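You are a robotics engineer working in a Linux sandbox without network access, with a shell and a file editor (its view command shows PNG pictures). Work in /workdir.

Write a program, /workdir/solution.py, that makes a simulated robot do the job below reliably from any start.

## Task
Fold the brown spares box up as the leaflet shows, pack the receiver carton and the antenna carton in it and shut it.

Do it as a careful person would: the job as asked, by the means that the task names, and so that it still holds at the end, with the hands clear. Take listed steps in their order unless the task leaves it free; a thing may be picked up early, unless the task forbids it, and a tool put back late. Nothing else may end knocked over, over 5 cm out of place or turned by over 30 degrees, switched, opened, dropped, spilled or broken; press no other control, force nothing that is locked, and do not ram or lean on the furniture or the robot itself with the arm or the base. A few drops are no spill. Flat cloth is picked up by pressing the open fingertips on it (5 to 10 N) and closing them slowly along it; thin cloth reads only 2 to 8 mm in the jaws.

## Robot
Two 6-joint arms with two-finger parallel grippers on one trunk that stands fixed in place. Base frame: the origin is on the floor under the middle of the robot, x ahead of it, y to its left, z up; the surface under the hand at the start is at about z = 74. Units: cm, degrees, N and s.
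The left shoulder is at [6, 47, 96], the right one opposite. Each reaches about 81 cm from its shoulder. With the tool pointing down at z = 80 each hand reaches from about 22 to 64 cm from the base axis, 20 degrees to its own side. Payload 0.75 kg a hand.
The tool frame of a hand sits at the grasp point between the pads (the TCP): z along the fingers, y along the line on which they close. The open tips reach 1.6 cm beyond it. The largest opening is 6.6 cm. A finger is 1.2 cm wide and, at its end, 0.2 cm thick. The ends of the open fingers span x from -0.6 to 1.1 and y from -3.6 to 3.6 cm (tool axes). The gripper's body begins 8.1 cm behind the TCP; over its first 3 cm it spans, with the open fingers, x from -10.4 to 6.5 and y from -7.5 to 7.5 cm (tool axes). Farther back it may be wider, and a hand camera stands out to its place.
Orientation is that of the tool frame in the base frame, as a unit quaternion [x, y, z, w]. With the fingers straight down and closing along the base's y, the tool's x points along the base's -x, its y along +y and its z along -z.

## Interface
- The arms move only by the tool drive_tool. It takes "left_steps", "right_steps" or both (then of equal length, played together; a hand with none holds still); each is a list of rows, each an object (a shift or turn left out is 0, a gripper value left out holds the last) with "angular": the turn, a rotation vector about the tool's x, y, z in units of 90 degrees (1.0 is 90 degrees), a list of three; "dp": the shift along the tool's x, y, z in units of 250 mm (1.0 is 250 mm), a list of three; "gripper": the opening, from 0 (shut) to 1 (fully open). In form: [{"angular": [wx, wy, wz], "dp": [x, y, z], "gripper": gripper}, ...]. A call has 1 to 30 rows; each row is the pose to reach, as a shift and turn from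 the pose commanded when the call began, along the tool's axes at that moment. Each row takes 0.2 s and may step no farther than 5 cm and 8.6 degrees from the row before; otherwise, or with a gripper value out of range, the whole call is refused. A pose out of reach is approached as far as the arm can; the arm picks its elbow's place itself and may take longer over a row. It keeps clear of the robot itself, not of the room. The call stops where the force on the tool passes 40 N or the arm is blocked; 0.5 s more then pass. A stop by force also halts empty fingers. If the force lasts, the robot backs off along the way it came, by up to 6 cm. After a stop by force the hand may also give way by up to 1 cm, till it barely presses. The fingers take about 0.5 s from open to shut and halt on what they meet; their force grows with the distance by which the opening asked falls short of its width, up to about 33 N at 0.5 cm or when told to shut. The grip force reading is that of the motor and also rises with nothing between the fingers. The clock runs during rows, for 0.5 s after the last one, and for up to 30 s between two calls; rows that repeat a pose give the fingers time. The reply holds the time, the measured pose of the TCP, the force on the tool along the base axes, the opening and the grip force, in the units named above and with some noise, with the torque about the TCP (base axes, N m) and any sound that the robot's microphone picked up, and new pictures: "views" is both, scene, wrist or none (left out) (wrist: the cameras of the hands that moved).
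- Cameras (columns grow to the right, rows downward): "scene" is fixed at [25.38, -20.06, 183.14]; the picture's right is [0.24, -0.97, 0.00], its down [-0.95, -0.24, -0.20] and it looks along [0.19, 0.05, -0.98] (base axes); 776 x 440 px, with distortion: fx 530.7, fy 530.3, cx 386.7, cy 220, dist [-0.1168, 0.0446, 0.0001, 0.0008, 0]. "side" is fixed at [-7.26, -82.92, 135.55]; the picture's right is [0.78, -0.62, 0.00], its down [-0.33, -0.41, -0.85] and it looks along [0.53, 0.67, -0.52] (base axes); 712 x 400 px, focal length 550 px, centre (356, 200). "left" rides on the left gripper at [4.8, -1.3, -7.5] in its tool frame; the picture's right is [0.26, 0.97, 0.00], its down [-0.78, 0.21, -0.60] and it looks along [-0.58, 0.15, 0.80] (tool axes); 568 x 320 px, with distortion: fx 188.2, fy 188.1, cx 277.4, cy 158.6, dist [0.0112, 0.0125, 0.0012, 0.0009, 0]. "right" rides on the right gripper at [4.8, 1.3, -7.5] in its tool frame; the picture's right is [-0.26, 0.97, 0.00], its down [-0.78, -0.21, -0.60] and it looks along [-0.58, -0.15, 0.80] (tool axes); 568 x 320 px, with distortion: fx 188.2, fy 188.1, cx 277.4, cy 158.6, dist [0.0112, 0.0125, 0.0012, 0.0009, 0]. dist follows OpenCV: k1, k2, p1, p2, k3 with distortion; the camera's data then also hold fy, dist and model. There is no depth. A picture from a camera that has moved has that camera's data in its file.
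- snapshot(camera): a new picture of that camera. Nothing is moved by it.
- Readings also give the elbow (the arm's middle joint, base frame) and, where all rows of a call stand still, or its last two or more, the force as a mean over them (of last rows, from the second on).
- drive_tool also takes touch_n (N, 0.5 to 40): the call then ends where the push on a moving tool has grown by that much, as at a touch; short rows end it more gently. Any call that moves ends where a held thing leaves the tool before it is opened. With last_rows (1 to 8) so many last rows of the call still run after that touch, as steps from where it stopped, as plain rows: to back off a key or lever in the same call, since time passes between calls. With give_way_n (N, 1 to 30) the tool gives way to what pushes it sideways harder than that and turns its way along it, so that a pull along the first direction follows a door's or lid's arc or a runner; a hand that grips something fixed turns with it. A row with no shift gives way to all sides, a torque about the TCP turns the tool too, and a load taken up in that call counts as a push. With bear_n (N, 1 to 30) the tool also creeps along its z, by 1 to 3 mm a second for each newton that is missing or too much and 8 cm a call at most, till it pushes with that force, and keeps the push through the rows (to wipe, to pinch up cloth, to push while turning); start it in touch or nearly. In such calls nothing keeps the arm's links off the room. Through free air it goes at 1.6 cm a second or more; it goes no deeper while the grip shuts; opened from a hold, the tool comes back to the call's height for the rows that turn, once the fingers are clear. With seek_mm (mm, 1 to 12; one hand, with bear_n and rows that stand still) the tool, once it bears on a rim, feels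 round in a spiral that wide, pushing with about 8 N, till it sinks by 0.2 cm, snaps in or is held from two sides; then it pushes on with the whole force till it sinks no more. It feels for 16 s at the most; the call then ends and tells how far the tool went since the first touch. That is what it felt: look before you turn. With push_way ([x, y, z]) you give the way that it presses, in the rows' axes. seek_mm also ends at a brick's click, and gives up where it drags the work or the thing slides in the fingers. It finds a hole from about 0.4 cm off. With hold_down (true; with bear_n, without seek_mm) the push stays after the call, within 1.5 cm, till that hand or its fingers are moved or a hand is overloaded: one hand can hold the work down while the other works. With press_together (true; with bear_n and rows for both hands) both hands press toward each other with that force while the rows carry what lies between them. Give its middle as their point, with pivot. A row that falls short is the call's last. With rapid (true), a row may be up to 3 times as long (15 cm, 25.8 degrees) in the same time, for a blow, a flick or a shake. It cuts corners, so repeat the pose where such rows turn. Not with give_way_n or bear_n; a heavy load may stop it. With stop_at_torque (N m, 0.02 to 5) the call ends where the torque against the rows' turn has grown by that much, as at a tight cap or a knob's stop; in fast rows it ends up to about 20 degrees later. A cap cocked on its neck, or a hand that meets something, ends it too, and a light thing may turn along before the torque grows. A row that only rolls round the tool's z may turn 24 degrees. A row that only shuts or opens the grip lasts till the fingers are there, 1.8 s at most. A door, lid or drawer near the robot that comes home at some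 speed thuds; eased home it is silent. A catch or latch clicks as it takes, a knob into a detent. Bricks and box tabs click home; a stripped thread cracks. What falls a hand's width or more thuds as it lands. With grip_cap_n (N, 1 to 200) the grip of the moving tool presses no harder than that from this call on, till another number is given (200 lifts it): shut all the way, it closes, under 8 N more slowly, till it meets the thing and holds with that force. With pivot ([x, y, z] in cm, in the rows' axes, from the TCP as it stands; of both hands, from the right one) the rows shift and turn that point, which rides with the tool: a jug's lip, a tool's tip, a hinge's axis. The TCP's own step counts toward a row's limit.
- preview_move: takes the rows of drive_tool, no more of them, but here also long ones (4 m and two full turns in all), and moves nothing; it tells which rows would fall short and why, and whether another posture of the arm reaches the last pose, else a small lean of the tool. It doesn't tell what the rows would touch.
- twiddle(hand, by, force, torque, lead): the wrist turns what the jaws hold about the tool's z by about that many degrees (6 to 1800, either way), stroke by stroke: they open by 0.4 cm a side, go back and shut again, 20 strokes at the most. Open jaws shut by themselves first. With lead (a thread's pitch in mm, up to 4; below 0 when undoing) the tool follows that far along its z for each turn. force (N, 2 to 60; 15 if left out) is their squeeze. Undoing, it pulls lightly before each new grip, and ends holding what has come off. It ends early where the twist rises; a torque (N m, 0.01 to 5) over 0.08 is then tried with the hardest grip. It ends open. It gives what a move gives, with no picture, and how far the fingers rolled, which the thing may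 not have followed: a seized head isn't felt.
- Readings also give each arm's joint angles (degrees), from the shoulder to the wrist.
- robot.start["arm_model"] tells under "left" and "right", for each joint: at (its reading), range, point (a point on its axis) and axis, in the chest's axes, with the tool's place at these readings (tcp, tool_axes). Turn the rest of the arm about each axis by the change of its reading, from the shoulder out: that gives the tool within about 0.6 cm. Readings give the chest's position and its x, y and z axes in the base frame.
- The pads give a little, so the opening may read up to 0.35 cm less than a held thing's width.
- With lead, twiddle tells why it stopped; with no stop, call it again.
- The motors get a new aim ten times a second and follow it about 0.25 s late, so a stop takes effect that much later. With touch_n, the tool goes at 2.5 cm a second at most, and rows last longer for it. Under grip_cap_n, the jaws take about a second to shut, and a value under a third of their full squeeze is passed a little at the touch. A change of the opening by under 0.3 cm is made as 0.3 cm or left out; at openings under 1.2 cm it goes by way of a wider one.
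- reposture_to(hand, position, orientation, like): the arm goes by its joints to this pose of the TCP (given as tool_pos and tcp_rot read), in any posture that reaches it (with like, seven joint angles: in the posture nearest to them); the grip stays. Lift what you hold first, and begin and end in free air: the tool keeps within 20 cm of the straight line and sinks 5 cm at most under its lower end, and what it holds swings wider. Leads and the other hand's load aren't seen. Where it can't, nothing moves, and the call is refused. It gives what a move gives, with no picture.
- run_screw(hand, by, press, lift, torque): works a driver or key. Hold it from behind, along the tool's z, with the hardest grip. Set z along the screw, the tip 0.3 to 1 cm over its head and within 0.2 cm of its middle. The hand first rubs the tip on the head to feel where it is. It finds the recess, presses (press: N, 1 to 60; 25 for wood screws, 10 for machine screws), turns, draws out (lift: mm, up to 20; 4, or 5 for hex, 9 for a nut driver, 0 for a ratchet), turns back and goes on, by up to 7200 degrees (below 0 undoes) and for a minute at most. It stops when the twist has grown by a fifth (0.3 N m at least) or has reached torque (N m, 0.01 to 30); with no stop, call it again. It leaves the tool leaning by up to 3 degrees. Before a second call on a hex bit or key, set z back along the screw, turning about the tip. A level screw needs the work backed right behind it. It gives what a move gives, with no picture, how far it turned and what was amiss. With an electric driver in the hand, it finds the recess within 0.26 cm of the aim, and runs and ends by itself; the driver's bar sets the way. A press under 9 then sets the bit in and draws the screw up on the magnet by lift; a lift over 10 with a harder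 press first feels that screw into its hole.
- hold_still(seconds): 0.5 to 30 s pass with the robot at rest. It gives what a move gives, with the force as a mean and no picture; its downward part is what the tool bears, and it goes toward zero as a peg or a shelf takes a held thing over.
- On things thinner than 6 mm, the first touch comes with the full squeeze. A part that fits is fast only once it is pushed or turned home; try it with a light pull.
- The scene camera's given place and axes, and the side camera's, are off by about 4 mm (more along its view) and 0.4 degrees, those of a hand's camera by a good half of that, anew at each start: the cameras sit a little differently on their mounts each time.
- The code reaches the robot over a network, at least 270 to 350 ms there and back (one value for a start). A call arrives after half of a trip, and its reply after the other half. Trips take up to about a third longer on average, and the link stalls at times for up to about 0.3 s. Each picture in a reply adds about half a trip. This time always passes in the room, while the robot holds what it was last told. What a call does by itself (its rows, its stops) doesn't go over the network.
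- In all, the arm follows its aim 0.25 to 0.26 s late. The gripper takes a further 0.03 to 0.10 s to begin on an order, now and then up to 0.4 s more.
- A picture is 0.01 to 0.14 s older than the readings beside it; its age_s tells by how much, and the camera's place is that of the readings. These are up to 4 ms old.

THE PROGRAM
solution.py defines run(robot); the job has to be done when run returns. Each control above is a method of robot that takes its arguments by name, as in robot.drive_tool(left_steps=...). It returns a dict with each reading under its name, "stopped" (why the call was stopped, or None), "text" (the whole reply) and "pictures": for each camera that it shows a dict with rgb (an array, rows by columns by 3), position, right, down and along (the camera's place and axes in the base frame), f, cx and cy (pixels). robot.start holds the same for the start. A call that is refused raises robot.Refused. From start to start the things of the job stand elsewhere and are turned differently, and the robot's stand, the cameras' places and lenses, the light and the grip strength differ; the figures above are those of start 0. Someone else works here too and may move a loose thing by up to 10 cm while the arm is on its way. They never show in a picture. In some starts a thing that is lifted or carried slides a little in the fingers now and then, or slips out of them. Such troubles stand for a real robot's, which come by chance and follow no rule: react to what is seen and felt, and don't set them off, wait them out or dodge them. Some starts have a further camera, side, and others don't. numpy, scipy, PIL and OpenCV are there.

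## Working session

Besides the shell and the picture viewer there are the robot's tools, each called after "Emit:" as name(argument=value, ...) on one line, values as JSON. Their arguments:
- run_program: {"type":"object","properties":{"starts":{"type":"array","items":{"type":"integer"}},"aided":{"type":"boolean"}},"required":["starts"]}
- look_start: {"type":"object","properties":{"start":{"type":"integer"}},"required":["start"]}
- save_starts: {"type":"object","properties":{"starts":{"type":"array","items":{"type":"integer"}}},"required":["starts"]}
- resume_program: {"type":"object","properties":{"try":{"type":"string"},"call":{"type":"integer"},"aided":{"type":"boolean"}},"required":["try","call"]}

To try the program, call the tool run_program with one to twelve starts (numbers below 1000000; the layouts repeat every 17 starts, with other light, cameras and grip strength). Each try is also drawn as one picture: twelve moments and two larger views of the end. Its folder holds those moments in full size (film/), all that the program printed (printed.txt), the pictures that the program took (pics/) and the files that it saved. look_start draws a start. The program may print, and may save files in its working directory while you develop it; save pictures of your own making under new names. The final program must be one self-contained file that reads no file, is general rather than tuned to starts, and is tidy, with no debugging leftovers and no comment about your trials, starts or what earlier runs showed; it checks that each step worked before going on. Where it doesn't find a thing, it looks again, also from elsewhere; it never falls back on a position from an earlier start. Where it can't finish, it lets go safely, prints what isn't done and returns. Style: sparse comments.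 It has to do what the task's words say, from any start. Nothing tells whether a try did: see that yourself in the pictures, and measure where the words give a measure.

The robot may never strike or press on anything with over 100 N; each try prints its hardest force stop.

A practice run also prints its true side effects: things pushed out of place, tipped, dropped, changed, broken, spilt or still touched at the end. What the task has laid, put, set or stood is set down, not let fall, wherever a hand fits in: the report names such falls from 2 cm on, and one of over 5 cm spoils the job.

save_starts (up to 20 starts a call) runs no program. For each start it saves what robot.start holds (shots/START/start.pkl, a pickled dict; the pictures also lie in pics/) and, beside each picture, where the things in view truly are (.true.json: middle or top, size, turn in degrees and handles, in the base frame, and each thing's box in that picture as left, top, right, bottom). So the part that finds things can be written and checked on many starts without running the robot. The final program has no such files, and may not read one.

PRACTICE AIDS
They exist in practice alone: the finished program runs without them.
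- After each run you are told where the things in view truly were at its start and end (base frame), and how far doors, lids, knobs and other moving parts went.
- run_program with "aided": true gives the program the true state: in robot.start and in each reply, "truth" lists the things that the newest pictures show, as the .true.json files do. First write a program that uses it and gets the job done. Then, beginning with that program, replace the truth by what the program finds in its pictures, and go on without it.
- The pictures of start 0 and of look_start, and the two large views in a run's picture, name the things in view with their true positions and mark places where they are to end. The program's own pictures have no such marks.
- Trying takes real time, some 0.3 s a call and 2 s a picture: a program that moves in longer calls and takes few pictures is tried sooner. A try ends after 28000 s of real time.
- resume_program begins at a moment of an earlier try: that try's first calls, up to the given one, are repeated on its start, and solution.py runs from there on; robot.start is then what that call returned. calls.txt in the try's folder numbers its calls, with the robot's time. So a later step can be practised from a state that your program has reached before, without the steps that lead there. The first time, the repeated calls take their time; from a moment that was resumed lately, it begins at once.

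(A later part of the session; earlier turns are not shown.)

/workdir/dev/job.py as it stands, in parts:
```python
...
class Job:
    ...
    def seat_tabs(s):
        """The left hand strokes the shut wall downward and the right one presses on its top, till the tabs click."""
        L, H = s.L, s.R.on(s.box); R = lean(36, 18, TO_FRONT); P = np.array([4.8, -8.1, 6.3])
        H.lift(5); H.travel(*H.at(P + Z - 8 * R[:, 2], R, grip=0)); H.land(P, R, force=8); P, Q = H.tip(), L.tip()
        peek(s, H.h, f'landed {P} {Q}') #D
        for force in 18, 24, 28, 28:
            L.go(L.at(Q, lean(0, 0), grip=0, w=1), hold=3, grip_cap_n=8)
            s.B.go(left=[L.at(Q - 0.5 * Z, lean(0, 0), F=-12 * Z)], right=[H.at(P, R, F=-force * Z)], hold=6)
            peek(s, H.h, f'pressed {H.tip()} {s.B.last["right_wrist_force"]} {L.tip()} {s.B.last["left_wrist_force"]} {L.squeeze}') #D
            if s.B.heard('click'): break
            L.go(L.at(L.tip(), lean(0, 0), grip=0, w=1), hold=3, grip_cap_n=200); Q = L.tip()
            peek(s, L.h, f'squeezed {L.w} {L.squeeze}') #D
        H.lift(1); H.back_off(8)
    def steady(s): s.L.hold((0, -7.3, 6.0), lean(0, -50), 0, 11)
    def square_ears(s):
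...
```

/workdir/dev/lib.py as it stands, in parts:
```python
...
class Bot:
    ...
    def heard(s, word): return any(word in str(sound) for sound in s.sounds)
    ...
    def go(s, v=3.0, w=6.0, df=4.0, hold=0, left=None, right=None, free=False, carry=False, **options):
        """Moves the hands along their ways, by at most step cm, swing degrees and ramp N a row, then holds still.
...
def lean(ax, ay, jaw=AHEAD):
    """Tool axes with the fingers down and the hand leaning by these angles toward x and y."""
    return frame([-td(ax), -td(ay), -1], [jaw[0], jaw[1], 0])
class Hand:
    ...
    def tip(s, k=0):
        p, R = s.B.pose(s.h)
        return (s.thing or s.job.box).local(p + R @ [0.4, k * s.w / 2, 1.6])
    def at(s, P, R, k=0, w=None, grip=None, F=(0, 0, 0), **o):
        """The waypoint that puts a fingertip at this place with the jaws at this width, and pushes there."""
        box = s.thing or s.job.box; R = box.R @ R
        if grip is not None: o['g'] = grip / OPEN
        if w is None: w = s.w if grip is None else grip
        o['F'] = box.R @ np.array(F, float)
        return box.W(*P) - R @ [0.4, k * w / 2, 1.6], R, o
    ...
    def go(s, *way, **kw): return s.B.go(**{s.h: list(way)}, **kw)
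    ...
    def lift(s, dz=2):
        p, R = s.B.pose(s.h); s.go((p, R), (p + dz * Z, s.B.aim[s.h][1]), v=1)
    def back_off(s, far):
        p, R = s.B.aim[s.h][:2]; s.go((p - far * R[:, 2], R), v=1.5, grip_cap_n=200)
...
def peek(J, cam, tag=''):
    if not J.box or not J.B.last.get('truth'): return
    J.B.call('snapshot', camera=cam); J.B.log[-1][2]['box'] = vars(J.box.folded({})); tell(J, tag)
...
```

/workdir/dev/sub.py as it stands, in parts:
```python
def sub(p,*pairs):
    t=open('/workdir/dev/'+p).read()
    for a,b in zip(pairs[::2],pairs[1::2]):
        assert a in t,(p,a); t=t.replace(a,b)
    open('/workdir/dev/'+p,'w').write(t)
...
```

```bash
cd /workdir; ls runs | tail -30; ls runs/080_start3410; head -5 runs/080_start3410/calls.txt; wc -l runs/080_start3410/calls.txt; grep -il click runs/080_start3410/*.txt; cat dev/bot.py
```

```text
074_start101
074_start202
074_start303
074_start404
074_start505
074_start606
074_start707
074_start808
075_start303
076_start303
077_start1701
077_start1702
077_start1703
077_start1704
077_start1705
077_start1706
077_start1707
077_start1708
078_start1705
079_start1705
080_start3409
080_start3410
080_start3411
080_start3412
080_start3413
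080_start3414
080_start3415
080_start3416
080_start3417
080_start3421
calls.txt
film
film.png
pics
printed.txt
solution.py
1 2.8 s drive_tool
2 7.9 s drive_tool
3 8.2 s snapshot
4 21.5 s drive_tool
5 21.9 s snapshot
694 runs/080_start3410/calls.txt
class Stopped(Exception):
    """A step can't go on as planned."""
def toward(p0, R0, p, R):
    """As much of the way to the second pose as one row may go."""
    swing = rvec(R0.T @ R); part = 1 / max(1, np.linalg.norm(p - p0) / 4.95, np.linalg.norm(swing) / 8.5)
    return p0 + part * (p - p0), R0 @ turn(part * swing)
class Bot:
    """Moves the arms in true coordinates: joint errors, play and give are allowed for."""
    def __init__(s, robot):
        s.robot = robot; s.last = dict(robot.start); s.sounds = []
        s.log = [] #D
        s.dq = {h: np.zeros(9) for h in SH}
        s.side = {h: np.zeros(6) for h in SH}
        s.cmd, s.aim = {}, {}
        for h in SH: s.settle(h)
        s.keep('start', {}, robot.start) #D
    def keep(s, name, args, r): #D
        d = {k: v for k, v in r.items() if k != 'pictures'} #D
        d['cams'] = {c: {k: v for k, v in p.items() if k != 'rgb'} for c, p in (r.get('pictures') or {}).items()} #D
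        s.log.append((name, args, d, dict(s.cmd), dict(s.aim), dict(s.dq))) #D
    def save(s): pickle.dump(s.log, open('log.pkl', 'wb')) #D
    def read(s, h):
        R = Rotation.from_quat(s.last[h + '_tcp_rot']).as_matrix()
        return np.array(s.last[h + '_tool_pos'], float), R
    def pose(s, h): return true_pose(h, ik(h, *s.read(h)), s.dq[h])
    def joints(s, h, p, R): return ik(h, p - s.dq[h][6:], R) - s.dq[h][:6]
    def reaches(s, h, p, R, spare=1.0):
        q = s.joints(h, p, R); p, R = fk(h, q); body = p + BODY @ R.T
        clear = np.all((body[:, 0] > DECK_X + 0.8) | (body[:, 2] > DECK_Z + 0.8))
        near = np.linalg.norm(p - L3 * R[:, 2] - SH[h]) < 58.5 - spare
        return clear and near and np.all((q > LIM[:, 0] + 4) & (q < LIM[:, 1] - 4))
    def settle(s, h): s.cmd[h] = s.read(h); s.aim[h] = s.pose(h) + (np.zeros(3),)
    def correct(s, h, dq):
        s.aim[h] = true_pose(h, s.joints(h, *s.aim[h][:2]), dq) + s.aim[h][2:]; s.dq[h] = dq
    def call(s, name, **kw):
        try: r = getattr(s.robot, name)(**kw)
        except s.robot.Refused as why:
            for h in SH: s.settle(h)
            raise Stopped(why) from why
        s.last.update(r)
        s.sounds.append(r.get('heard') or '')
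        s.keep(name, kw, r) #D
        return r
    def heard(s, word): return any(word in str(sound) for sound in s.sounds)
    def dense(s, h, way, v, w, df):
        """Cuts a way of (place, axes, options) into rows of (place, axes, force, grip)."""
        p0, R0, F0 = s.aim[h]; out = []
        for p, R, *more in way:
            o = more[0] if more else {}
            p = np.asarray(p, float); rv = rvec(R0.T @ R); F = np.asarray(o.get('F', (0, 0, 0)), float)
            limits = [o.get('v', v), w, df]; needed = np.linalg.norm([p - p0, rv, F - F0], axis=1) / limits
            n = o.get('n') or max(1, int(np.ceil(needed.max())))
            for i in range(1, n + 1):
                part = i / n; out.append((p0 + (p - p0) * part, R0 @ turn(rv * part), F0 + (F - F0) * part, o.get('g')))
            p0, R0, F0 = p, R, F
        return out
    def order(s, h, p, R, F):
        """The pose to command so that the tool comes to this pose and pushes with this force."""
        p0, R0, F0 = s.aim[h]; q0 = s.joints(h, p0, R0); q = s.joints(h, p, R); J = jac(h, q)[:3]
        dq = q - q0; dt = J.T @ (F - F0)
        s.side[h] = np.clip(s.side[h] + dq / 0.15 + np.degrees(dt / STIFF) / 0.3 * (np.abs(dq) < 0.1), -1, 1)
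        s.aim[h] = (p, R, F)
        return fk(h, q + PLAY * s.side[h] + np.degrees(J.T @ F / STIFF))
    def send(s, ways, **options):
        """Plays these rows in one call; gives the reply, and per hand the state after each row."""
        states = {h: [] for h in ways}
        for h, way in ways.items():
            p0, R0 = s.cmd[h]; rows = options[h + '_steps'] = []
            for p, R, F, grip in way:
                p, R = s.cmd[h] = toward(*s.cmd[h], *s.order(h, p, R, F))
                rows.append({'dp': (R0.T @ (p - p0) / 25).tolist(), 'angular': (rvec(R0.T @ R) / 90).tolist()})
                if grip is not None: rows[-1]['gripper'] = float(grip)
                states[h].append((s.cmd[h], s.aim[h], s.side[h]))
        return s.call('drive_tool', **options), states
    def resync(s, h, part):
        """Takes this part of the gap between aim and reading to be an error in the pose that is thought commanded."""
        s.cmd[h] = fk(h, ik(h, *s.cmd[h]) + part * (ik(h, *s.read(h)) - s.joints(h, *s.aim[h][:2])))
    def go(s, v=3.0, w=6.0, df=4.0, hold=0, left=None, right=None, free=False, carry=False, **options):
        """Moves the hands along their ways, by at most step cm, swing degrees and ramp N a row, then holds still.

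        With free, the hands end in free air or press lightly, so that their readings tell where they are.
        """
        ways = {h: s.dense(h, way, v, w, df) for h, way in (('left', left), ('right', right)) if way}
        total = max(map(len, ways.values())) + hold; done = 0
        for way in ways.values(): way += [way[-1]] * (total - len(way))
        while done < total:
            r, states = s.send({h: way[done:done + 24] for h, way in ways.items()}, **options)
            odd = [l for l in r['text'].split('\n') if re.search('reach|sound|heard|click|thud', l)] #D
            if odd: dbg(f'  [{len(s.log) - 1}] NOTE', [l[:150] for l in odd]) #D
            short = re.findall(r'(left|right) hand out of reach.*?row (\d+)', r['text']); played = 24
            if r['stopped']:
                for h in ways: s.settle(h)
                if carry or 'left the tool' not in r['stopped']: raise Stopped(r['stopped'])
                played = int(re.search(r'row (\d+)', r['stopped'] + ' row 24')[1])
                dbg('  left the tool') #D
            elif short:
                played = int(short[0][1])
                for h in ways: s.cmd[h], s.aim[h], s.side[h] = states[h][played - 1]
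                for h, _ in short:
                    s.resync(h, 1)
                    if np.linalg.norm(s.pose(h)[0] - s.aim[h][0]) > 5:
                        s.settle(h); raise Stopped(f'the way of the {h} arm is barred')
            done += played
        for h in ways:
            if free and not short: s.resync(h, 0.8)
```

```bash
cd /workdir; cat dev/hand.py; cat rs.sh; cat mk.sh; cat dev/aid.py
```

```text
## Hands
OPEN = 6.6
DOWN = frame(-Z, Y)
# Lines on which the jaws may close, in the box's frame.
AHEAD, TO_FRONT, TO_LID = (0, -1), (1, 0), (-1, 0)
def lean(ax, ay, jaw=AHEAD):
    """Tool axes with the fingers down and the hand leaning by these angles toward x and y."""
    return frame([-td(ax), -td(ay), -1], [jaw[0], jaw[1], 0])
class Hand:
    """One hand, guided by a fingertip (-1 or 1, 0 for their middle) in the frame of the box or of another thing."""
    def __init__(s, job, h, thing=None): s.job, s.B, s.h, s.thing = job, job.B, h, thing
    def on(s, thing): return Hand(s.job, s.h, thing)
    @property
    def w(s): return s.B.last[s.h + '_grip_width']
    @property
    def squeeze(s): return s.B.last[s.h + '_grasp_force']
    @property
    def torque(s): return s.job.box.R.T @ s.B.last[s.h + '_ft_torque']
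    def tip(s, k=0):
        p, R = s.B.pose(s.h)
        return (s.thing or s.job.box).local(p + R @ [0.4, k * s.w / 2, 1.6])
    def at(s, P, R, k=0, w=None, grip=None, F=(0, 0, 0), **o):
        """The waypoint that puts a fingertip at this place with the jaws at this width, and pushes there."""
        box = s.thing or s.job.box; R = box.R @ R
        if grip is not None: o['g'] = grip / OPEN
        if w is None: w = s.w if grip is None else grip
        o['F'] = box.R @ np.array(F, float)
        return box.W(*P) - R @ [0.4, k * w / 2, 1.6], R, o
    def reaches(s, P, R, spare=1.0): return s.B.reaches(s.h, *s.at(P, R)[:2], spare)
    def go(s, *way, **kw): return s.B.go(**{s.h: list(way)}, **kw)
    def travel(s, p, R, o=None, z=88):
        """Goes up, across and down to a waypoint."""
        p0, R0, _ = s.B.aim[s.h]; up = lambda p: np.append(p[:2], max(p[2], z))
        qa, qb = ik(s.h, up(p0), R0), ik(s.h, up(p), R)
        n = int(max(np.linalg.norm(up(p) - up(p0)) / 3.5, np.abs(qb - qa).max() / 6.5)) + 1
        way = [(up(a), b, {'v': 4.4}) for a, b in (fk(s.h, q) for q in np.linspace(qa, qb, n + 1))]
        s.go((up(p0), R0), *way[:-1], (up(p), R, o or {}), (p, R), w=7.5, hold=2, free=True)
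    def land(s, P, R, k=0, force=2):
        """Sets a fingertip gently on the card and presses."""
        if s.thing is None: s.job.confirm()
        s.go(s.at(np.add(P, 1.0 * Z), R, k), v=1, hold=2, free=True)
        s.go(s.at(np.add(P, 0.6 * Z), R, k), v=.2, hold=2, free=True)
        s.go(s.at(np.add(P, -0.3 * Z), R, k), v=.4, hold=1)
        s.B.aim[s.h] = s.B.pose(s.h) + (-3 * Z,)
        s.go(*[s.at(s.tip(k), R, k, F=-load * Z) for load in (3, force)], hold=1)
    def hold(s, P, R, w=1.5, force=15):
        s.travel(*s.at(np.add(P, 8 * Z), R, grip=w)); s.land(P, R, force=force)
    def lift(s, dz=2):
        p, R = s.B.pose(s.h); s.go((p, R), (p + dz * Z, s.B.aim[s.h][1]), v=1)
    def back_off(s, far):
        p, R = s.B.aim[s.h][:2]; s.go((p - far * R[:, 2], R), v=1.5, grip_cap_n=200)
    def let_go(s):
        p, R = s.B.pose(s.h)
        if p[2] > 98: return
        s.go((p, R, {'g': 1} if s.w > 0.4 else {}), hold=4)
        s.lift(2); s.back_off(6)
    def park(s):
        home = np.array([28, 42 if s.h == 'left' else -46, 102.])
        if np.linalg.norm(s.B.aim[s.h][0] - home) < 1: return
        if s.B.aim[s.h][2].any(): s.lift()
        s.travel(home, DOWN)
#!/bin/sh
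# rs.sh RUN CALL [LAST] [extra.py] : solution resuming at the step stashed at that call
cd /workdir; python3 - "$1" "$2" <<'PY'
import sys,glob,pickle
L=pickle.load(open(sorted(glob.glob('/workdir/runs/%s*/log.pkl'%sys.argv[1]))[0],'rb')); i=int(sys.argv[2]); last={}
for e in L[:i+1]: last.update({k:v for k,v in e[2].items() if k.startswith(('left_','right_'))})
open('/workdir/dev/state.py','w').write(f"STATE = {i}, {L[i][2]['state']!r}, {last!r}\n")
PY
echo "LAST = ${3:-None}" >> dev/state.py; ./mk.sh state.py job.py $4; python3 -c "import solution"
#!/bin/sh
cd /workdir/dev; cat base.py kin.py bot.py vis.py eyes.py shade.py cart.py hand.py aid.py > lib.py; cat lib.py "$@" > ../solution.py
SHORT = {'right side': ('side', 1), 'left side': ('side', -1), 'right front ear': ('ear', 1, -1), 'right back ear': ('ear', 1, 1), 'left front ear': ('ear', -1, -1), 'left back ear': ('ear', -1, 1),
         'front wall': 'front', 'wall top': 'top', 'inner wall': 'inner', 'back wall': 'back', 'lid': 'lid', 'right lid wing': ('wing', 1), 'left lid wing': ('wing', -1), 'lid flap': 'flap'}
def nick(k): return k[:3] if isinstance(k, str) else k[0][0].upper() + 'NF'[k[1] < 0] + ('' if len(k) < 3 else 'bf'[k[2] < 0])
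def true_state(r):
    T = {t['name']: t for t in r.get('truth', [])}
    return T.get('brown spares box'), {SHORT[n[17:]]: t['now'] for n, t in T.items() if 'now' in t and n[17:] in SHORT}, T
STATE = None; LAST = None; STEPMAP = {}
def dbg(*a):
    with open('dbg.txt', 'a') as f: print(*a, file=f)
def tell(J, tag=''):
    b, f, _ = true_state(J.B.last); e = ''
    if b:
        d = J.box.R.T @ (np.array(b['centre']) - J.box.c); e = f"({b['centre'][0]},{b['centre'][1]},{b['yaw'] % 360:.0f}) d({d[0]:.1f},{d[1]:.1f},{(b['yaw'] - J.box.yaw + 180) % 360 - 180:.0f})" + (f" t{b['tilt']}" if b['tilt'] else '')
    dbg(f'[{len(J.B.log)-1}]', tag, '|', e, ' '.join(f'{nick(k)}={f[k]:.0f}' for k in SHORT.values() if abs(f.get(k, 0)) > 1.5))
def peek(J, cam, tag=''):
    if not J.box or not J.B.last.get('truth'): return
    J.B.call('snapshot', camera=cam); J.B.log[-1][2]['box'] = vars(J.box.folded({})); tell(J, tag)
def stash(J, i):
    J.B.log[-1][2]['state'] = pickle.dumps((J.B.cmd, J.B.aim, J.B.dq, J.B.side, J.eyes.error, J.box and vars(J.box), J.edge, {k: vars(c) for k, c in J.cartons.items()}, i, J.eyes.gain))
def unstash(J):
    if not STATE: return 0
    i, state, last = STATE; J.B.log *= i + 1; J.B.last.update(last)
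    J.B.cmd, J.B.aim, J.B.dq, J.B.side, J.eyes.error, b, J.edge, cs, i, *g = pickle.loads(state); J.eyes.gain = (g + [1])[0]; J.box = Blank(**b); J.cartons = {k: Blank(**c) for k, c in cs.items()}
    if len(J.B.dq['left']) == 6:
        for h in SH: J.B.dq[h] = np.append(J.B.dq[h], [0, 0, 0]); J.eyes.error[h] = np.append(J.eyes.error[h], [0, 0, 0])
    if J.box.fold.get('front', 0) > 45: J.B.sounds.append('click')
    return i if len(STEPMAP) == 0 else STEPMAP[i]
```

```bash
cd /workdir; for n in 1701 1702 1703 1704 1705 1706 1707 1708; do echo "--- $n"; awk '/roll the front wall/{f=1} /square the back ears/{f=0} f' runs/077_start$n/dbg.txt | cut -c1-230; done | head -120
```

```text
--- 1701
== [315] roll the front wall over
  [318] confirm 0.63 0.63
  left the tool
  left the tool
  left the tool
  [359] NOTE ['heard: click, click']
[370] look 0.96 fro:90 |  
--- 1702
== [349] roll the front wall over
  [352] confirm 0.65 0.64
  [391] NOTE ['heard: click, click']
[403] look 0.86 fro:90 |  
--- 1703
== [317] roll the front wall over
  [320] confirm 0.67 0.67
  left the tool
  [361] NOTE ['heard: click, click']
[372] look 0.95 fro:90 |  
--- 1704
== [365] roll the front wall over
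  [368] confirm 0.71 0.71
  left the tool
  [408] NOTE ['heard: click, click']
[419] look 1.00 fro:90 |  
--- 1705
== [286] roll the front wall over
  [289] confirm 0.70 0.69
  left the tool
  [330] NOTE ['heard: click, click']
[341] look 0.87 fro:90 |  
--- 1706
== [363] roll the front wall over
  [366] confirm 0.53 0.52
  left the tool
  [407] NOTE ['heard: click, click']
[418] look 0.84 fro:90 |  
--- 1707
== [334] roll the front wall over
  [337] confirm 0.64 0.65
  left the tool
  [378] NOTE ['heard: click, click']
[389] look 1.01 fro:90 |  
--- 1708
== [313] roll the front wall over
  [316] confirm 0.64 0.64
  left the tool
  [360] NOTE ['heard: click, click']
[371] look 1.01 fro:90 |  
```

```bash
cd /workdir; for n in 101 202 404 505 606 707 808; do echo "--- $n"; awk '/roll the front wall/{f=1} /square the back ears/{f=0} f' runs/074_start$n/dbg.txt | grep -v "^\[.*\] \(up\|rest\|above\)" | cut -c1-250; done | head -120; echo; awk '/roll the front wall/{f=1} /square the back ears/{f=0} f' runs/076_start303/dbg.txt | cut -c1-250
```

```text
--- 101
== [354] roll the front wall over
  [357] confirm 0.55 0.55
[376] braced [-0.22  4.26  4.01] 2.36 0.1 | (39.6,0.1,178) d(-1.0,-0.0,-0) SN=92 SF=91 ENf=88 ENb=82 EFf=88 EFb=80 fro=32 inn=16
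  left the tool
[387] rolled [-4.12  0.18  0.29] 4.22 0.0 | (39.7,0.1,178) d(-1.1,-0.0,-0) SN=91 SF=90 ENf=90 ENb=83 EFf=90 EFb=82 fro=90 top=97 inn=41
  left the tool
[396] shut 1.9 [-3.73 -7.88  2.08] 20.2 | (39.4,0.1,179) d(-0.8,-0.0,1) SN=90 SF=90 ENf=90 ENb=82 EFf=90 EFb=75 fro=89 top=85 inn=81
[404] landed [ 4.68 -8.21  6.05] [-3.9  -8.67  2.22] | (39.6,-0.1,179) d(-1.0,-0.3,1) SN=88 SF=88 ENf=90 ENb=82 EFf=90 EFb=75 fro=90 top=70 inn=110
  [406] NOTE ['heard: click, click']
[407] pressed [ 4.68 -8.1   5.78] [0.1, 2.8, 19.2] [-3.68 -8.81  0.93] [2.4, -2.5, 10.7] 6.8 | (39.6,0.0,180) d(-1.0,-0.4,2) SN=89 SF=89 ENf=90 ENb=82 EFf=90 EFb=75 fro=90 top=90 inn=91
[416] open 5.02 [-3.95 -6.96  1.55] 0.1 | (39.6,0.0,180) d(-1.0,-0.4,2) SN=89 SF=89 ENf=90 ENb=82 EFf=90 EFb=75 fro=90 top=89 inn=90
[419] look 0.88 fro:90 | (39.6,0.0,180) d(-0.9,0.1,0) ENf=90 fro=90 top=89 inn=90
--- 202
== [405] roll the front wall over
  [408] confirm 0.66 0.67
[427] braced [-0.08  3.83  4.31] 2.64 0.2 | (38.8,0.2,178) d(0.1,0.2,0) SN=90 SF=90 ENf=86 ENb=83 EFf=85 EFb=85 fro=33 inn=17
[437] rolled [-4.34  0.14  0.39] 4.16 1.9 | (38.9,0.1,177) d(-0.0,0.3,-1) SN=91 SF=90 ENf=90 ENb=83 EFf=90 EFb=85 fro=90 top=98 inn=39
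  left the tool
[445] shut 0.86 [-4.18 -8.29  2.14] 13.4 | (39.0,0.0,177) d(-0.1,0.4,-1) SN=90 SF=89 ENf=90 ENb=79 EFf=90 EFb=79 fro=90 top=70 inn=110
[453] landed [ 4.66 -8.19  6.12] [-4.13 -8.5   2.13] | (39.0,0.1,177) d(-0.1,0.3,-1) SN=90 SF=89 ENf=90 ENb=79 EFf=90 EFb=79 fro=90 top=71 inn=109
  [455] NOTE ['heard: click, click']
[456] pressed [ 4.64 -8.1   5.89] [-1.0, -0.5, 19.2] [-4.14 -8.64  1.78] [-3.0, 2.8, 18.8] 14.3 | (39.1,0.2,178) d(-0.2,0.2,0) SN=89 SF=89 ENf=90 ENb=79 EFf=90 EFb=79 fro=90 top=92 inn=88
[465] open 4.98 [-4.07 -6.98  1.61] 0.1 | (39.1,0.3,178) d(-0.2,0.1,0) SN=90 SF=90 ENf=90 ENb=79 EFf=90 EFb=79 fro=90 top=91 inn=88
[468] look 0.95 fro:90 | (39.1,0.3,178) d(0.0,0.4,0) ENf=90 fro=90 top=91
--- 404
== [337] roll the front wall over
  [340] confirm 0.73 0.74
[359] braced [-0.14  3.93  4.24] 2.44 0.0 | (39.0,0.5,173) d(0.3,-0.0,-1) SN=92 SF=88 ENf=88 ENb=86 EFf=83 EFb=80 fro=34 inn=15
  left the tool
[370] rolled [-4.36 -0.14  0.49] 3.9 2.0 | (39.1,0.4,173) d(0.1,0.1,-1) SN=91 SF=90 ENf=90 ENb=82 EFf=90 EFb=79 fro=90 top=98 inn=40
  left the tool
[379] shut 1.89 [-3.91 -7.92  2.23] 21.4 | (38.8,0.3,174) d(0.4,0.2,0) SN=90 SF=90 ENf=90 ENb=82 EFf=90 EFb=76 fro=89 top=84 inn=81
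[387] landed [ 4.59 -8.17  6.2 ] [-4.01 -8.87  2.15] | (38.9,0.3,173) d(0.3,-0.3,-1) SN=88 SF=88 ENf=90 ENb=82 EFf=90 EFb=76 fro=90 top=72 inn=108
  [389] NOTE ['heard: click, click']
[390] pressed [ 4.58 -8.08  5.99] [-1.2, -4.0, 19.8] [-3.98 -9.05  1.29] [-1.0, 0.2, 12.8] 8.2 | (39.0,0.4,174) d(0.2,-0.4,0) SN=89 SF=89 ENf=90 ENb=82 EFf=90 EFb=76 fro=90 top=90 inn=90
[399] open 5.01 [-4.11 -6.97  1.53] 0.2 | (38.9,0.4,174) d(0.3,-0.4,0) SN=89 SF=89 ENf=90 ENb=82 EFf=90 EFb=76 fro=90 top=90 inn=90
[402] look 0.91 fro:90 | (39.0,0.3,174) d(0.4,0.2,-0) ENf=90 fro=90 top=90 inn=90
--- 505
== [365] roll the front wall over
  [368] confirm 0.74 0.74
[387] braced [-0.09  4.14  3.99] 2.3 0.1 | (39.0,0.9,175) d(-0.1,-0.3,-0) SN=90 SF=91 ENf=86 ENb=78 EFf=87 EFb=79 fro=32 inn=17
[397] rolled [-4.05  0.36  0.43] 4.13 1.3 | (39.2,0.8,174) d(-0.4,-0.2,-1) SN=91 SF=91 ENf=90 ENb=77 EFf=90 EFb=80 fro=90 top=98 inn=39
  left the tool
[406] shut 1.38 [-3.85 -7.94  2.09] 22.1 | (39.2,0.8,174) d(-0.4,-0.2,-1) SN=90 SF=90 ENf=90 ENb=78 EFf=90 EFb=76 fro=89 top=73 inn=100
[414] landed [ 4.84 -7.97  5.76] [-3.84 -8.7   2.05] | (39.2,0.9,175) d(-0.3,-0.7,-0) SN=88 SF=88 ENf=90 ENb=77 EFf=90 EFb=76 fro=90 top=72 inn=108
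  [416] NOTE ['heard: click, click']
[417] pressed [ 4.82 -7.87  5.51] [2.1, 7.1, 19.9] [-3.53 -8.86  0.83] [3.8, -5.0, 8.7] 5.8 | (39.3,1.0,175) d(-0.4,-0.8,-0) SN=89 SF=89 ENf=90 ENb=77 EFf=90 EFb=76 fro=90 top=92 inn=89
[426] open 4.99 [-4.03 -6.98  1.48] 0.1 | (39.3,1.0,175) d(-0.4,-0.8,-0) SN=89 SF=89 ENf=90 ENb=77 EFf=90 EFb=76 fro=90 top=91 inn=88
[429] look 1.02 fro:90 | (39.3,1.0,175) d(-0.0,-0.3,-1) ENf=90 top=91
--- 606
== [338] roll the front wall over
  [341] confirm 0.90 0.90
[360] braced [-0.36  4.26  4.04] 2.31 0.0 | (39.0,1.2,175) d(-0.5,-0.1,-1) SN=92 SF=90 ENf=88 ENb=81 EFf=85 EFb=79 fro=32 inn=17
  left the tool
[371] rolled [-4.17  0.22  0.37] 4.17 0.5 | (39.1,1.0,175) d(-0.6,0.1,-1) SN=90 SF=90 ENf=90 ENb=79 EFf=90 EFb=79 fro=90 top=96 inn=43
  left the tool
[379] shut 0.81 [-3.95 -8.3   2.01] 33.3 | (38.9,1.2,175) d(-0.4,-0.0,-1) SN=88 SF=88 ENf=90 ENb=78 EFf=90 EFb=75 fro=90 top=73 inn=107
[387] landed [ 4.73 -8.03  6.12] [-3.98 -8.5   2.02] | (39.0,1.3,176) d(-0.5,-0.2,0) SN=88 SF=88 ENf=90 ENb=78 EFf=90 EFb=75 fro=90 top=73 inn=107
  [389] NOTE ['heard: click, click']
[390] pressed [ 4.72 -7.93  5.9 ] [3.7, 8.3, 18.9] [-3.79 -8.65  0.74] [1.0, -1.8, 7.8] 5.6 | (39.1,1.4,176) d(-0.6,-0.3,0) SN=89 SF=89 ENf=90 ENb=78 EFf=90 EFb=75 fro=90 top=90 inn=91
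[399] open 5.01 [-4.05 -6.97  1.48] 0.0 | (39.1,1.4,176) d(-0.6,-0.3,0) SN=89 SF=89 ENf=90 ENb=78 EFf=90 EFb=75 fro=90 top=89 inn=90
[402] look 1.10 fro:90 | (39.1,1.4,176) d(-0.2,0.1,0) ENf=90 fro=90 top=89 inn=90
--- 707
== [381] roll the front wall over
  [384] confirm 0.61 0.60
[403] braced [-0.23  4.34  3.91] 2.3 0.2 | (39.1,0.9,178) d(-0.4,-0.6,0) SN=90 SF=92 ENf=85 ENb=77 EFf=88 EFb=78 fro=32 inn=16
[413] rolled [-4.36  0.06  0.45] 4.19 1.9 | (39.2,0.9,178) d(-0.5,-0.6,0) SN=90 SF=91 ENf=90 ENb=76 EFf=90 EFb=78 fro=90 top=97 inn=39
[421] shut 1.84 [-4.22 -7.99  2.16] 23.9 | (39.3,0.8,178) d(-0.6,-0.5,0) SN=90 SF=91 ENf=90 ENb=77 EFf=90 EFb=79 fro=89 top=85 inn=81
[429] landed [ 4.84 -8.17  6.08] [-4.05 -8.6   2.12] | (39.1,0.6,178) d(-0.4,-0.6,0) SN=88 SF=88 ENf=90 ENb=77 EFf=90 EFb=79 fro=90 top=73 inn=107
  [431] NOTE ['heard: click, click']
[432] pressed [ 4.82 -8.06  5.87] [0.1, 2.3, 21.2] [-4.   -8.59  1.06] [2.7, -3.1, 10.5] 7.8 | (39.1,0.6,178) d(-0.4,-0.6,0) SN=89 SF=89 ENf=90 ENb=77 EFf=90 EFb=79 fro=90 top=90 inn=90
[441] open 4.99 [-3.85 -6.67  1.5 ] 0.1 | (39.1,0.6,178) d(-0.4,-0.6,0) SN=89 SF=89 ENf=90 ENb=77 EFf=90 EFb=79 fro=90 top=90 inn=89
[444] look 0.88 fro:90 | (39.1,0.5,178) d(-0.5,-0.4,0) ENf=90 EFf=90 fro=90 top=90 inn=89
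--- 808
== [395] roll the front wall over
  [398] confirm 0.74 0.74
[417] braced [-0.28  4.14  4.01] 2.29 0.0 | (39.2,0.6,178) d(-0.0,-0.1,-0) SN=91 SF=90 ENf=88 ENb=81 EFf=86 EFb=79 fro=32 inn=16
[427] rolled [-4.23  0.2   0.35] 4.11 1.3 | (39.3,0.6,178) d(-0.1,-0.1,-0) SN=91 SF=91 ENf=90 ENb=81 EFf=90 EFb=78 fro=90 top=97 inn=40
[435] shut 0.83 [-4.06 -8.17  2.03] 33.2 | (39.3,0.5,177) d(-0.1,-0.0,-1) SN=92 SF=91 ENf=90 ENb=82 EFf=90 EFb=80 fro=90 top=70 inn=110
[443] landed [ 4.78 -8.22  6.19] [-3.99 -8.45  2.01] | (39.3,0.5,178) d(-0.1,-0.2,-0) SN=91 SF=90 ENf=90 ENb=80 EFf=90 EFb=78 fro=90 top=70 inn=110
  [444] NOTE ['heard: click, click']
[446] pressed [ 4.79 -8.08  5.88] [-0.3, 2.5, 19.5] [-3.72 -8.52  0.58] [4.0, -3.8, 8.0] 5.4 | (39.4,0.6,178) d(-0.2,-0.3,-0) SN=91 SF=90 ENf=90 ENb=80 EFf=90 EFb=78 fro=90 top=94 inn=86
[455] open 4.99 [-3.94 -6.78  1.42] 0.0 | (39.3,0.6,178) d(-0.1,-0.3,-0) SN=91 SF=90 ENf=90 ENb=80 EFf=90 EFb=78 fro=90 top=92 inn=87
[458] look 1.08 fro:90 | (39.4,0.5,178) d(0.1,-0.1,0) ENf=90 fro=90 top=92

== [444] roll the front wall over
!! [444] test
[445]  | (38.8,1.5,179) d(0.1,-0.7,0) t4 SN=87 SF=87 ENf=89 ENb=78 EFf=89 EFb=74 fro=85 top=54 inn=74 bac=-2
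[450] look 0.80  | (38.9,1.3,179) d(0.1,-0.2,0) ENf=83 fro=52 top=50 inn=60
  believed {'SF': 80, 'SN': 80, 'inn': 70, 'ENb': 79, 'EFb': 79, 'ENf': 79, 'EFf': 79, 'fro': 50, 'top': 45}
[454] above [-0.22  4.16  7.59] | (38.9,1.3,179) d(0.1,-0.2,0) SN=82 SF=83 ENf=83 ENb=78 EFf=82 EFb=74 fro=52 top=50 inn=60
[457] braced [0.36 3.62 4.31] 2.49 1.3 | (39.1,1.4,179) d(-0.1,-0.3,0) SN=92 SF=84 ENf=89 ENb=78 EFf=82 EFb=75 fro=49 top=50 inn=60
[460] up | (39.1,1.4,179) d(-0.1,-0.3,0) SN=92 SF=84 ENf=89 ENb=78 EFf=90 EFb=75 fro=80 top=47 inn=58
  left the tool
[466] rolled [-4.2  -0.1   0.38] 4.06 1.7 | (39.2,1.3,179) d(-0.2,-0.2,0) SN=92 SF=86 ENf=90 ENb=78 EFf=90 EFb=76 fro=89 top=53 inn=89
[474] shut 0.84 [-3.67 -8.25  1.72] 21.0 | (38.8,1.1,179) d(0.2,-0.0,0) SN=89 SF=89 ENf=90 ENb=80 EFf=90 EFb=76 fro=90 top=76 inn=104
[476] flush 0.84 [-3.68 -8.27  1.73] 21.2 | (38.8,1.1,179) d(0.2,-0.0,0) SN=89 SF=89 ENf=90 ENb=80 EFf=90 EFb=76 fro=90 top=76 inn=104
[484] landed [ 4.7  -8.07  6.25] [-3.81 -8.45  1.83] | (39.0,1.2,179) d(-0.0,-0.2,0) t1 SN=89 SF=89 ENf=90 ENb=78 EFb=76 fro=90 top=76 inn=104
  [486] NOTE ['heard: click, click']
[487] pressed [ 4.64 -7.95  6.03] [1.6, 4.0, 20.0] [-3.7  -8.46  0.98] [1.3, -1.6, 11.4] 7.3 | (39.0,1.2,179) d(-0.0,-0.2,0) SN=89 SF=89 ENf=90 ENb=78 EFb=76 fro=90 top=90 inn=90
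[496] open 4.98 [-4.02 -6.91  1.54] 0.0 | (39.0,1.2,179) d(-0.0,-0.2,0) SN=89 SF=89 ENf=90 ENb=78 EFb=76 fro=90 top=90 inn=90
[499] look 0.98 fro:90 | (39.0,1.2,179) d(0.1,0.0,0) ENf=90 fro=90 top=90
```

```bash
cd /workdir; cat dev/sub.py; python3 - <<'E'
import sys; sys.path.insert(0,'/workdir/dev')
from sub import sub
sub('job.py', '''        for force in 18, 24, 28, 28:
            L.go(L.at(Q, lean(0, 0), grip=0, w=1), hold=3, grip_cap_n=8)''', '''        for force in 18, 24, 28, 28:
            clicked = s.B.heard('click')
            L.go(L.at(Q, lean(0, 0), grip=0, w=1), hold=3, grip_cap_n=8)''',
"            if s.B.heard('click'): break\n", "            if clicked: break\n")
E
diff dev/job.py dev/bak81/job.py; ./rs.sh 077_start1706 363 11; echo ok
```

```text
def sub(p,*pairs):
    t=open('/workdir/dev/'+p).read()
    for a,b in zip(pairs[::2],pairs[1::2]):
        assert a in t,(p,a); t=t.replace(a,b)
    open('/workdir/dev/'+p,'w').write(t)
def redo(p,name,text):
    import re
    t=open('/workdir/dev/'+p).read(); ind=re.match(' *',text)[0]
    m=re.search(r'^%sdef %s\(.*?(?=^ {0,%d}\S|\Z)'%(ind,name,len(ind)),t,re.S|re.M); assert m,name
    open('/workdir/dev/'+p,'w').write(t[:m.start()]+text+t[m.end():])
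350d349
<             clicked = s.B.heard('click')
354c353
<             if clicked: break
---
>             if s.B.heard('click'): break
ok
```

Emit:
resume_program(try="077_start1706", call=363, aided=true)

```text
start 1706: the program ran to its end; ended at 1083 s after 72 calls; force stops 0; side effects: none; picture: runs/081_start1706/film.png
truly, at the start (base frame, cm): brown spares box middle [40.8, -3.2, 74.1], turned 145.0 degrees; receiver carton middle [31.0, 24.7, 74.8], turned 65.0 degrees; brown spares box inside top [40.7, -3.4, 74.3], turned 145.0 degrees; antenna carton middle [43.6, 30.9, 74.8], turned -27.0 degrees; brown spares box back wall middle [34.3, -12.7, 74.1], turned to -0.0 degrees (shut 90.0, open 0.0); brown spares box right side middle [31.7, 3.0, 74.1], turned to -0.0 degrees (shut 90.0, open 0.0); brown spares box right back ear middle [25.3, -6.3, 74.1], turned to 0.0 degrees (shut 90.0, open 0.0); brown spares box left side middle [49.9, -9.5, 74.1], turned to -0.0 degrees (shut 90.0, open 0.0); brown spares box left back ear middle [43.5, -18.8, 74.1], turned to 0.0 degrees (shut 90.0, open 0.0); brown spares box front wall middle [47.3, 6.2, 74.1], turned to -0.0 degrees (shut 90.0, open 0.0); brown spares box lid middle [28.0, -21.8, 74.1], turned to 0.0 degrees (shut 90.0, open 0.0); brown spares box right front ear middle [38.1, 12.3, 74.1], turned to -0.0 degrees (shut 90.0, open 0.0); brown spares box right lid wing middle [19.6, -16.5, 74.1], turned to 0.0 degrees (shut 90.0, open 0.0); brown spares box wall top middle [49.1, 8.9, 74.1], turned to -0.0 degrees (shut 90.0, open 0.0); brown spares box left front ear middle [56.2, -0.2, 74.1], turned to -0.0 degrees (shut 90.0, open 0.0); brown spares box left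 lid wing middle [36.0, -27.7, 74.1], turned to 0.0 degrees (shut 90.0, open 0.0)
truly, at the end (base frame, cm): brown spares box middle [38.9, 0.3, 74.1], turned -178.0 degrees; receiver carton middle [30.1, 52.7, 74.8], turned 180.0 degrees; brown spares box inside top [38.9, 0.1, 74.3], turned -178.0 degrees; antenna carton middle [30.5, 42.6, 74.8], turned 0.0 degrees; brown spares box lid flap middle [39.8, -32.8, 74.2], turned to 0.1 degrees (shut 90.0, open 0.0); orange t-shirt middle [43.3, -67.2, 78.0], its own corners (two of the hem, then the upper outer ends) [[44.3, -55.5, 74.2], [45.2, -68.3, 74.2], [32.9, -57.1, 74.2], [50.4, -59.9, 74.1]], the middle of its top edge [40.9, -80.6, 74.5], 13% lying open; grey cell spacer middle [49.0, 48.5, 75.0], turned -90.0 degrees; brown spares box right lid wing middle [29.6, -22.9, 74.2], turned to 0.3 degrees (shut 90.0, open 0.0); brown spares box lid middle [39.5, -22.2, 74.2], turned to -0.1 degrees (shut 90.0, open 0.0); blue pack lid middle [57.7, 48.5, 75.7], turned -90.0 degrees; brown spares box wall top middle [38.7, 8.6, 79.9], turned to 87.3 degrees (shut 90.0, open 0.0); brown spares box right front ear middle [33.4, 8.5, 77.0], turned to 89.6 degrees (shut 90.0, open 0.0); brown spares box left lid wing middle [49.5, -22.3, 74.2], turned to 0.1 degrees (shut 90.0, open 0.0); brown spares box front wall middle [38.7, 9.0, 77.0], turned to 89.5 degrees (shut 90.0, open 0.0); cell holder middle [51.0, 67.0, 79.4], turned -90.0 degrees; brown spares box inner wall middle [38.7, 8.2, 77.1], turned to 92.0 degrees (shut 90.0, open 0.0)
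truly, parts that move: brown spares box back wall turns from 90 (shut) to 0 (open) degrees: -0 at the start, -0.5 to 1.2 on the way, 0.1 at the end; brown spares box right side turns from 90 (shut) to 0 (open) degrees: -0 at the start, -0 to 135 on the way, 89.2 at the end; brown spares box right back ear turns from 90 (shut) to 0 (open) degrees: 0 at the start, -1.3 to 146 on the way, 75.3 at the end; brown spares box left side turns from 90 (shut) to 0 (open) degrees: -0 at the start, -0 to 134.3 on the way, 89.2 at the end; brown spares box left back ear turns from 90 (shut) to 0 (open) degrees: 0 at the start, -1.8 to 143.2 on the way, 71.5 at the end; brown spares box front wall turns from 90 (shut) to 0 (open) degrees: -0 at the start, -0.4 to 90.6 on the way, 89.5 at the end; brown spares box lid turns from 90 (shut) to 0 (open) degrees: 0 at the start, -0.5 to 0.4 on the way, -0.1 at the end; brown spares box right front ear turns from 90 (shut) to 0 (open) degrees: -0 at the start, -1.4 to 151.4 on the way, 89.6 at the end
The box is folded, packed and shut.
```

```bash
cd /workdir; cat runs/081_start1706/dbg.txt | cut -c1-260
```

```text
== [363] roll the front wall over
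  [366] confirm 0.52 0.52
[375] up | (38.4,0.3,181) d(-1.0,0.1,0) SN=74 SF=66 ENf=86 ENb=78 EFf=89 EFb=76 fro=80 top=8 inn=26
[378] rest | (38.4,0.3,181) d(-1.0,0.1,0) SN=74 SF=66 ENf=81 ENb=78 EFf=89 EFb=76 fro=39 inn=16
[382] above [-0.02  4.07  7.64] | (38.4,0.3,181) d(-1.0,0.1,0) SN=74 SF=66 ENf=81 ENb=78 EFf=89 EFb=76 fro=39 inn=16
[385] braced [-0.3   4.16  4.33] 2.62 0.0 | (38.5,0.3,181) d(-1.1,0.1,0) SN=91 SF=83 ENf=87 ENb=77 EFf=89 EFb=74 fro=36 inn=16
[389] up | (38.6,0.4,181) d(-1.2,0.0,0) t1 SN=91 SF=84 ENf=92 ENb=76 EFf=92 EFb=73 fro=91 top=27 inn=33
  left the tool
[396] rolled [-4.18  0.07  0.18] 4.15 0.7 | (38.6,-0.1,180) d(-1.2,0.5,-1) SN=88 SF=88 ENf=89 ENb=74 EFf=89 EFb=72 fro=88 top=71 inn=74
  left the tool
[405] shut 0.82 [-3.98 -8.41  1.74] 31.5 | (38.5,0.1,181) d(-1.1,0.3,0) t1 SN=88 SF=88 ENf=90 ENb=75 EFf=90 EFb=72 fro=90 top=68 inn=112
[407] flush 0.82 [-3.97 -8.42  1.81] 31.9 | (38.5,0.1,181) d(-1.1,0.3,0) t1 SN=88 SF=88 ENf=90 ENb=75 EFf=90 EFb=72 fro=90 top=68 inn=112
[415] landed [ 4.72 -8.28  6.27] [-4.39 -8.39  2.17] | (39.0,0.2,181) d(-1.6,0.3,0) t3 SN=88 SF=88 ENf=90 ENb=75 EFf=90 EFb=72 fro=90 top=72 inn=108
  [417] NOTE ['heard: click, click']
[418] pressed [ 4.58 -8.15  5.99] [0.9, 0.3, 19.0] [-4.31 -8.55  1.5 ] [0.2, -1.1, 13.8] 13.6 | (38.9,0.3,181) d(-1.5,0.2,0) SN=89 SF=89 ENf=90 ENb=75 EFf=90 EFb=72 fro=90 top=80 inn=101
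[420] squeezed 0.88 14.1 | (38.9,0.3,182) d(-1.5,0.2,1) SN=89 SF=89 ENf=90 ENb=75 EFf=90 EFb=72 fro=90 top=80 inn=100
[423] pressed [ 4.6  -8.08  5.93] [2.7, 6.2, 21.3] [-4.3  -8.56  1.24] [2.0, -1.0, 17.8] 14.1 | (38.9,0.3,182) d(-1.5,0.2,1) SN=89 SF=89 ENf=90 ENb=75 EFf=90 EFb=72 fro=90 top=86 inn=94
[432] open 4.96 [-3.95 -6.9   1.58] 0.2 | (38.9,0.3,182) d(-1.5,0.2,1) SN=89 SF=89 ENf=90 ENb=75 EFf=90 EFb=72 fro=90 top=87 inn=92
[435] look 0.83 fro:90 | (38.9,0.3,182) d(-0.8,0.3,0) ENf=90 fro=90 top=87 inn=92
```

```bash
cd /workdir; cp dev/job.py dev/job_A.py; python3 - <<'E'
import sys; sys.path.insert(0,'/workdir/dev')
from sub import sub
sub('job.py', "            clicked = s.B.heard('click')\n", "",
"            if clicked: break\n", "            if s.B.heard('click'): break\n",
'''        H.lift(1); H.back_off(8)
    def steady''', '''        if s.B.heard('click'):
            L.go(L.at(L.tip(), lean(0, 0), grip=1.6, w=1), hold=3)
            peek(s, H.h, f'loose {H.tip()} {s.B.last["right_wrist_force"]} {L.tip()} {L.w} {L.squeeze}') #D
            H.go(H.at(H.tip(), R, F=-25 * Z), hold=4)
            peek(s, H.h, f'home {H.tip()} {s.B.last["right_wrist_force"]} {L.tip()} {L.w} {L.squeeze}') #D
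        H.lift(1); H.back_off(8)
    def steady''')
E
./rs.sh 077_start1706 363 11; echo ok
```

```text
ok
```

Emit:
resume_program(try="077_start1706", call=363, aided=true)

```text
start 1706: the program ran to its end; ended at 1081 s after 70 calls; force stops 0; side effects: none; picture: runs/082_start1706/film.png
truly, at the start (base frame, cm): brown spares box middle [40.8, -3.2, 74.1], turned 145.0 degrees; receiver carton middle [31.0, 24.7, 74.8], turned 65.0 degrees; brown spares box inside top [40.7, -3.4, 74.3], turned 145.0 degrees; antenna carton middle [43.6, 30.9, 74.8], turned -27.0 degrees; brown spares box back wall middle [34.3, -12.7, 74.1], turned to -0.0 degrees (shut 90.0, open 0.0); brown spares box right side middle [31.7, 3.0, 74.1], turned to -0.0 degrees (shut 90.0, open 0.0); brown spares box right back ear middle [25.3, -6.3, 74.1], turned to 0.0 degrees (shut 90.0, open 0.0); brown spares box left side middle [49.9, -9.5, 74.1], turned to -0.0 degrees (shut 90.0, open 0.0); brown spares box left back ear middle [43.5, -18.8, 74.1], turned to 0.0 degrees (shut 90.0, open 0.0); brown spares box front wall middle [47.3, 6.2, 74.1], turned to -0.0 degrees (shut 90.0, open 0.0); brown spares box lid middle [28.0, -21.8, 74.1], turned to 0.0 degrees (shut 90.0, open 0.0); brown spares box right front ear middle [38.1, 12.3, 74.1], turned to -0.0 degrees (shut 90.0, open 0.0); brown spares box right lid wing middle [19.6, -16.5, 74.1], turned to 0.0 degrees (shut 90.0, open 0.0); brown spares box wall top middle [49.1, 8.9, 74.1], turned to -0.0 degrees (shut 90.0, open 0.0); brown spares box left front ear middle [56.2, -0.2, 74.1], turned to -0.0 degrees (shut 90.0, open 0.0); brown spares box left lid wing middle [36.0, -27.7,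 74.1], turned to 0.0 degrees (shut 90.0, open 0.0)
truly, at the end (base frame, cm): brown spares box middle [38.6, 0.6, 74.1], turned -179.0 degrees; receiver carton middle [30.1, 52.7, 74.8], turned 180.0 degrees; brown spares box inside top [38.6, 0.5, 74.3], turned -179.0 degrees; antenna carton middle [30.5, 42.6, 74.8], turned 0.0 degrees; brown spares box lid flap middle [39.2, -32.4, 74.2], turned to 0.0 degrees (shut 90.0, open 0.0); orange t-shirt middle [43.3, -67.2, 78.0], its own corners (two of the hem, then the upper outer ends) [[44.3, -55.5, 74.2], [45.2, -68.3, 74.2], [32.9, -57.1, 74.2], [50.4, -59.9, 74.1]], the middle of its top edge [40.9, -80.6, 74.5], 13% lying open; grey cell spacer middle [49.0, 48.5, 75.0], turned -90.0 degrees; brown spares box right lid wing middle [29.1, -22.4, 74.2], turned to 0.2 degrees (shut 90.0, open 0.0); brown spares box lid middle [39.0, -21.9, 74.1], turned to -0.0 degrees (shut 90.0, open 0.0); blue pack lid middle [57.7, 48.5, 75.7], turned -90.0 degrees; brown spares box wall top middle [38.4, 9.0, 79.9], turned to 89.2 degrees (shut 90.0, open 0.0); brown spares box right front ear middle [33.2, 8.9, 77.0], turned to 89.6 degrees (shut 90.0, open 0.0); brown spares box left lid wing middle [49.0, -22.0, 74.2], turned to 0.1 degrees (shut 90.0, open 0.0); brown spares box front wall middle [38.4, 9.3, 77.0], turned to 89.5 degrees (shut 90.0, open 0.0); cell holder middle [51.0, 67.0, 79.4], turned -90.0 degrees; brown spares box inner wall middle [38.5, 8.6, 77.0], turned to 90.0 degrees (shut 90.0, open 0.0)
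truly, parts that move: brown spares box back wall turns from 90 (shut) to 0 (open) degrees: -0 at the start, -0.6 to 0.6 on the way, 0 at the end; brown spares box right side turns from 90 (shut) to 0 (open) degrees: -0 at the start, -0 to 92 on the way, 89.3 at the end; brown spares box right back ear turns from 90 (shut) to 0 (open) degrees: 0 at the start, 0 to 79.1 on the way, 72.5 at the end; brown spares box left side turns from 90 (shut) to 0 (open) degrees: -0 at the start, -0 to 89.3 on the way, 89.3 at the end; brown spares box left back ear turns from 90 (shut) to 0 (open) degrees: 0 at the start, 0 to 76.3 on the way, 73.1 at the end; brown spares box front wall turns from 90 (shut) to 0 (open) degrees: -0 at the start, -0 to 90.5 on the way, 89.5 at the end; brown spares box lid turns from 90 (shut) to 0 (open) degrees: 0 at the start, -0.2 to 0.2 on the way, -0 at the end; brown spares box right front ear turns from 90 (shut) to 0 (open) degrees: -0 at the start, -0 to 91.2 on the way, 89.6 at the end
The box is folded, packed and shut.
```

```bash
cd /workdir; cat runs/082_start1706/dbg.txt | cut -c1-260 | tail -14
```

```text
[382] above [-0.06  4.12  7.65] | (38.4,0.2,180) d(-1.0,0.2,-1) SN=74 SF=66 ENf=81 ENb=78 EFf=89 EFb=76 fro=39 inn=16
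[385] braced [-0.36  4.16  4.28] 2.62 0.1 | (38.5,0.3,181) d(-1.1,0.1,0) SN=92 SF=84 ENf=88 ENb=77 EFf=89 EFb=74 fro=37 inn=16
[389] up | (38.6,0.3,181) d(-1.2,0.1,0) SN=92 SF=84 ENf=91 ENb=77 EFf=92 EFb=73 fro=90 top=25 inn=33
  left the tool
[396] rolled [-4.18  0.13  0.34] 4.11 0.5 | (38.6,0.0,180) d(-1.2,0.4,-1) SN=89 SF=87 ENf=89 ENb=76 EFf=89 EFb=73 fro=88 top=63 inn=79
[404] shut 0.82 [-3.97 -8.69  1.52] 31.7 | (38.6,0.4,181) d(-1.2,0.0,0) SN=88 SF=88 ENf=90 ENb=73 EFf=90 EFb=73 fro=90 top=60 inn=119
[406] flush 0.82 [-3.96 -8.7   1.49] 32.1 | (38.5,0.4,181) d(-1.1,0.0,0) SN=88 SF=88 ENf=90 ENb=73 EFf=90 EFb=73 fro=90 top=60 inn=119
[414] landed [ 4.79 -8.25  6.25] [-4.   -8.47  1.66] | (38.6,0.5,181) d(-1.2,0.3,0) t1 SN=88 SF=88 ENf=90 ENb=72 EFf=90 EFb=73 fro=90 top=60 inn=119
  [416] NOTE ['heard: click, click']
[417] pressed [ 4.78 -8.1   5.93] [1.0, 1.1, 19.3] [-3.83 -8.6   0.47] [1.9, -4.3, 9.0] 5.1 | (38.6,0.6,181) d(-1.2,0.2,0) SN=89 SF=89 ENf=90 ENb=72 EFf=90 EFb=73 fro=90 top=80 inn=100
[419] loose [ 4.78 -8.06  5.92] [1.1, 1.8, 20.2] [-3.74 -8.71  0.31] 1.6 0.1 | (38.6,0.6,181) d(-1.2,0.2,0) SN=89 SF=89 ENf=90 ENb=72 EFf=90 EFb=73 fro=90 top=82 inn=98
[421] home [ 4.76 -8.07  5.84] [0.7, 6.7, 26.6] [-3.76 -8.76  0.35] 1.6 0.0 | (38.6,0.6,181) d(-1.2,0.2,0) SN=89 SF=89 ENf=90 ENb=72 EFf=90 EFb=73 fro=90 top=90 inn=91
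[430] open 5.0 [-4.13 -7.1   1.44] 0.1 | (38.6,0.6,181) d(-1.2,0.2,0) SN=89 SF=89 ENf=90 ENb=72 EFf=90 EFb=73 fro=90 top=89 inn=90
[433] look 0.82 fro:90 | (38.6,0.6,181) d(-0.8,0.4,0) ENf=90 fro=90 top=89 inn=90
```

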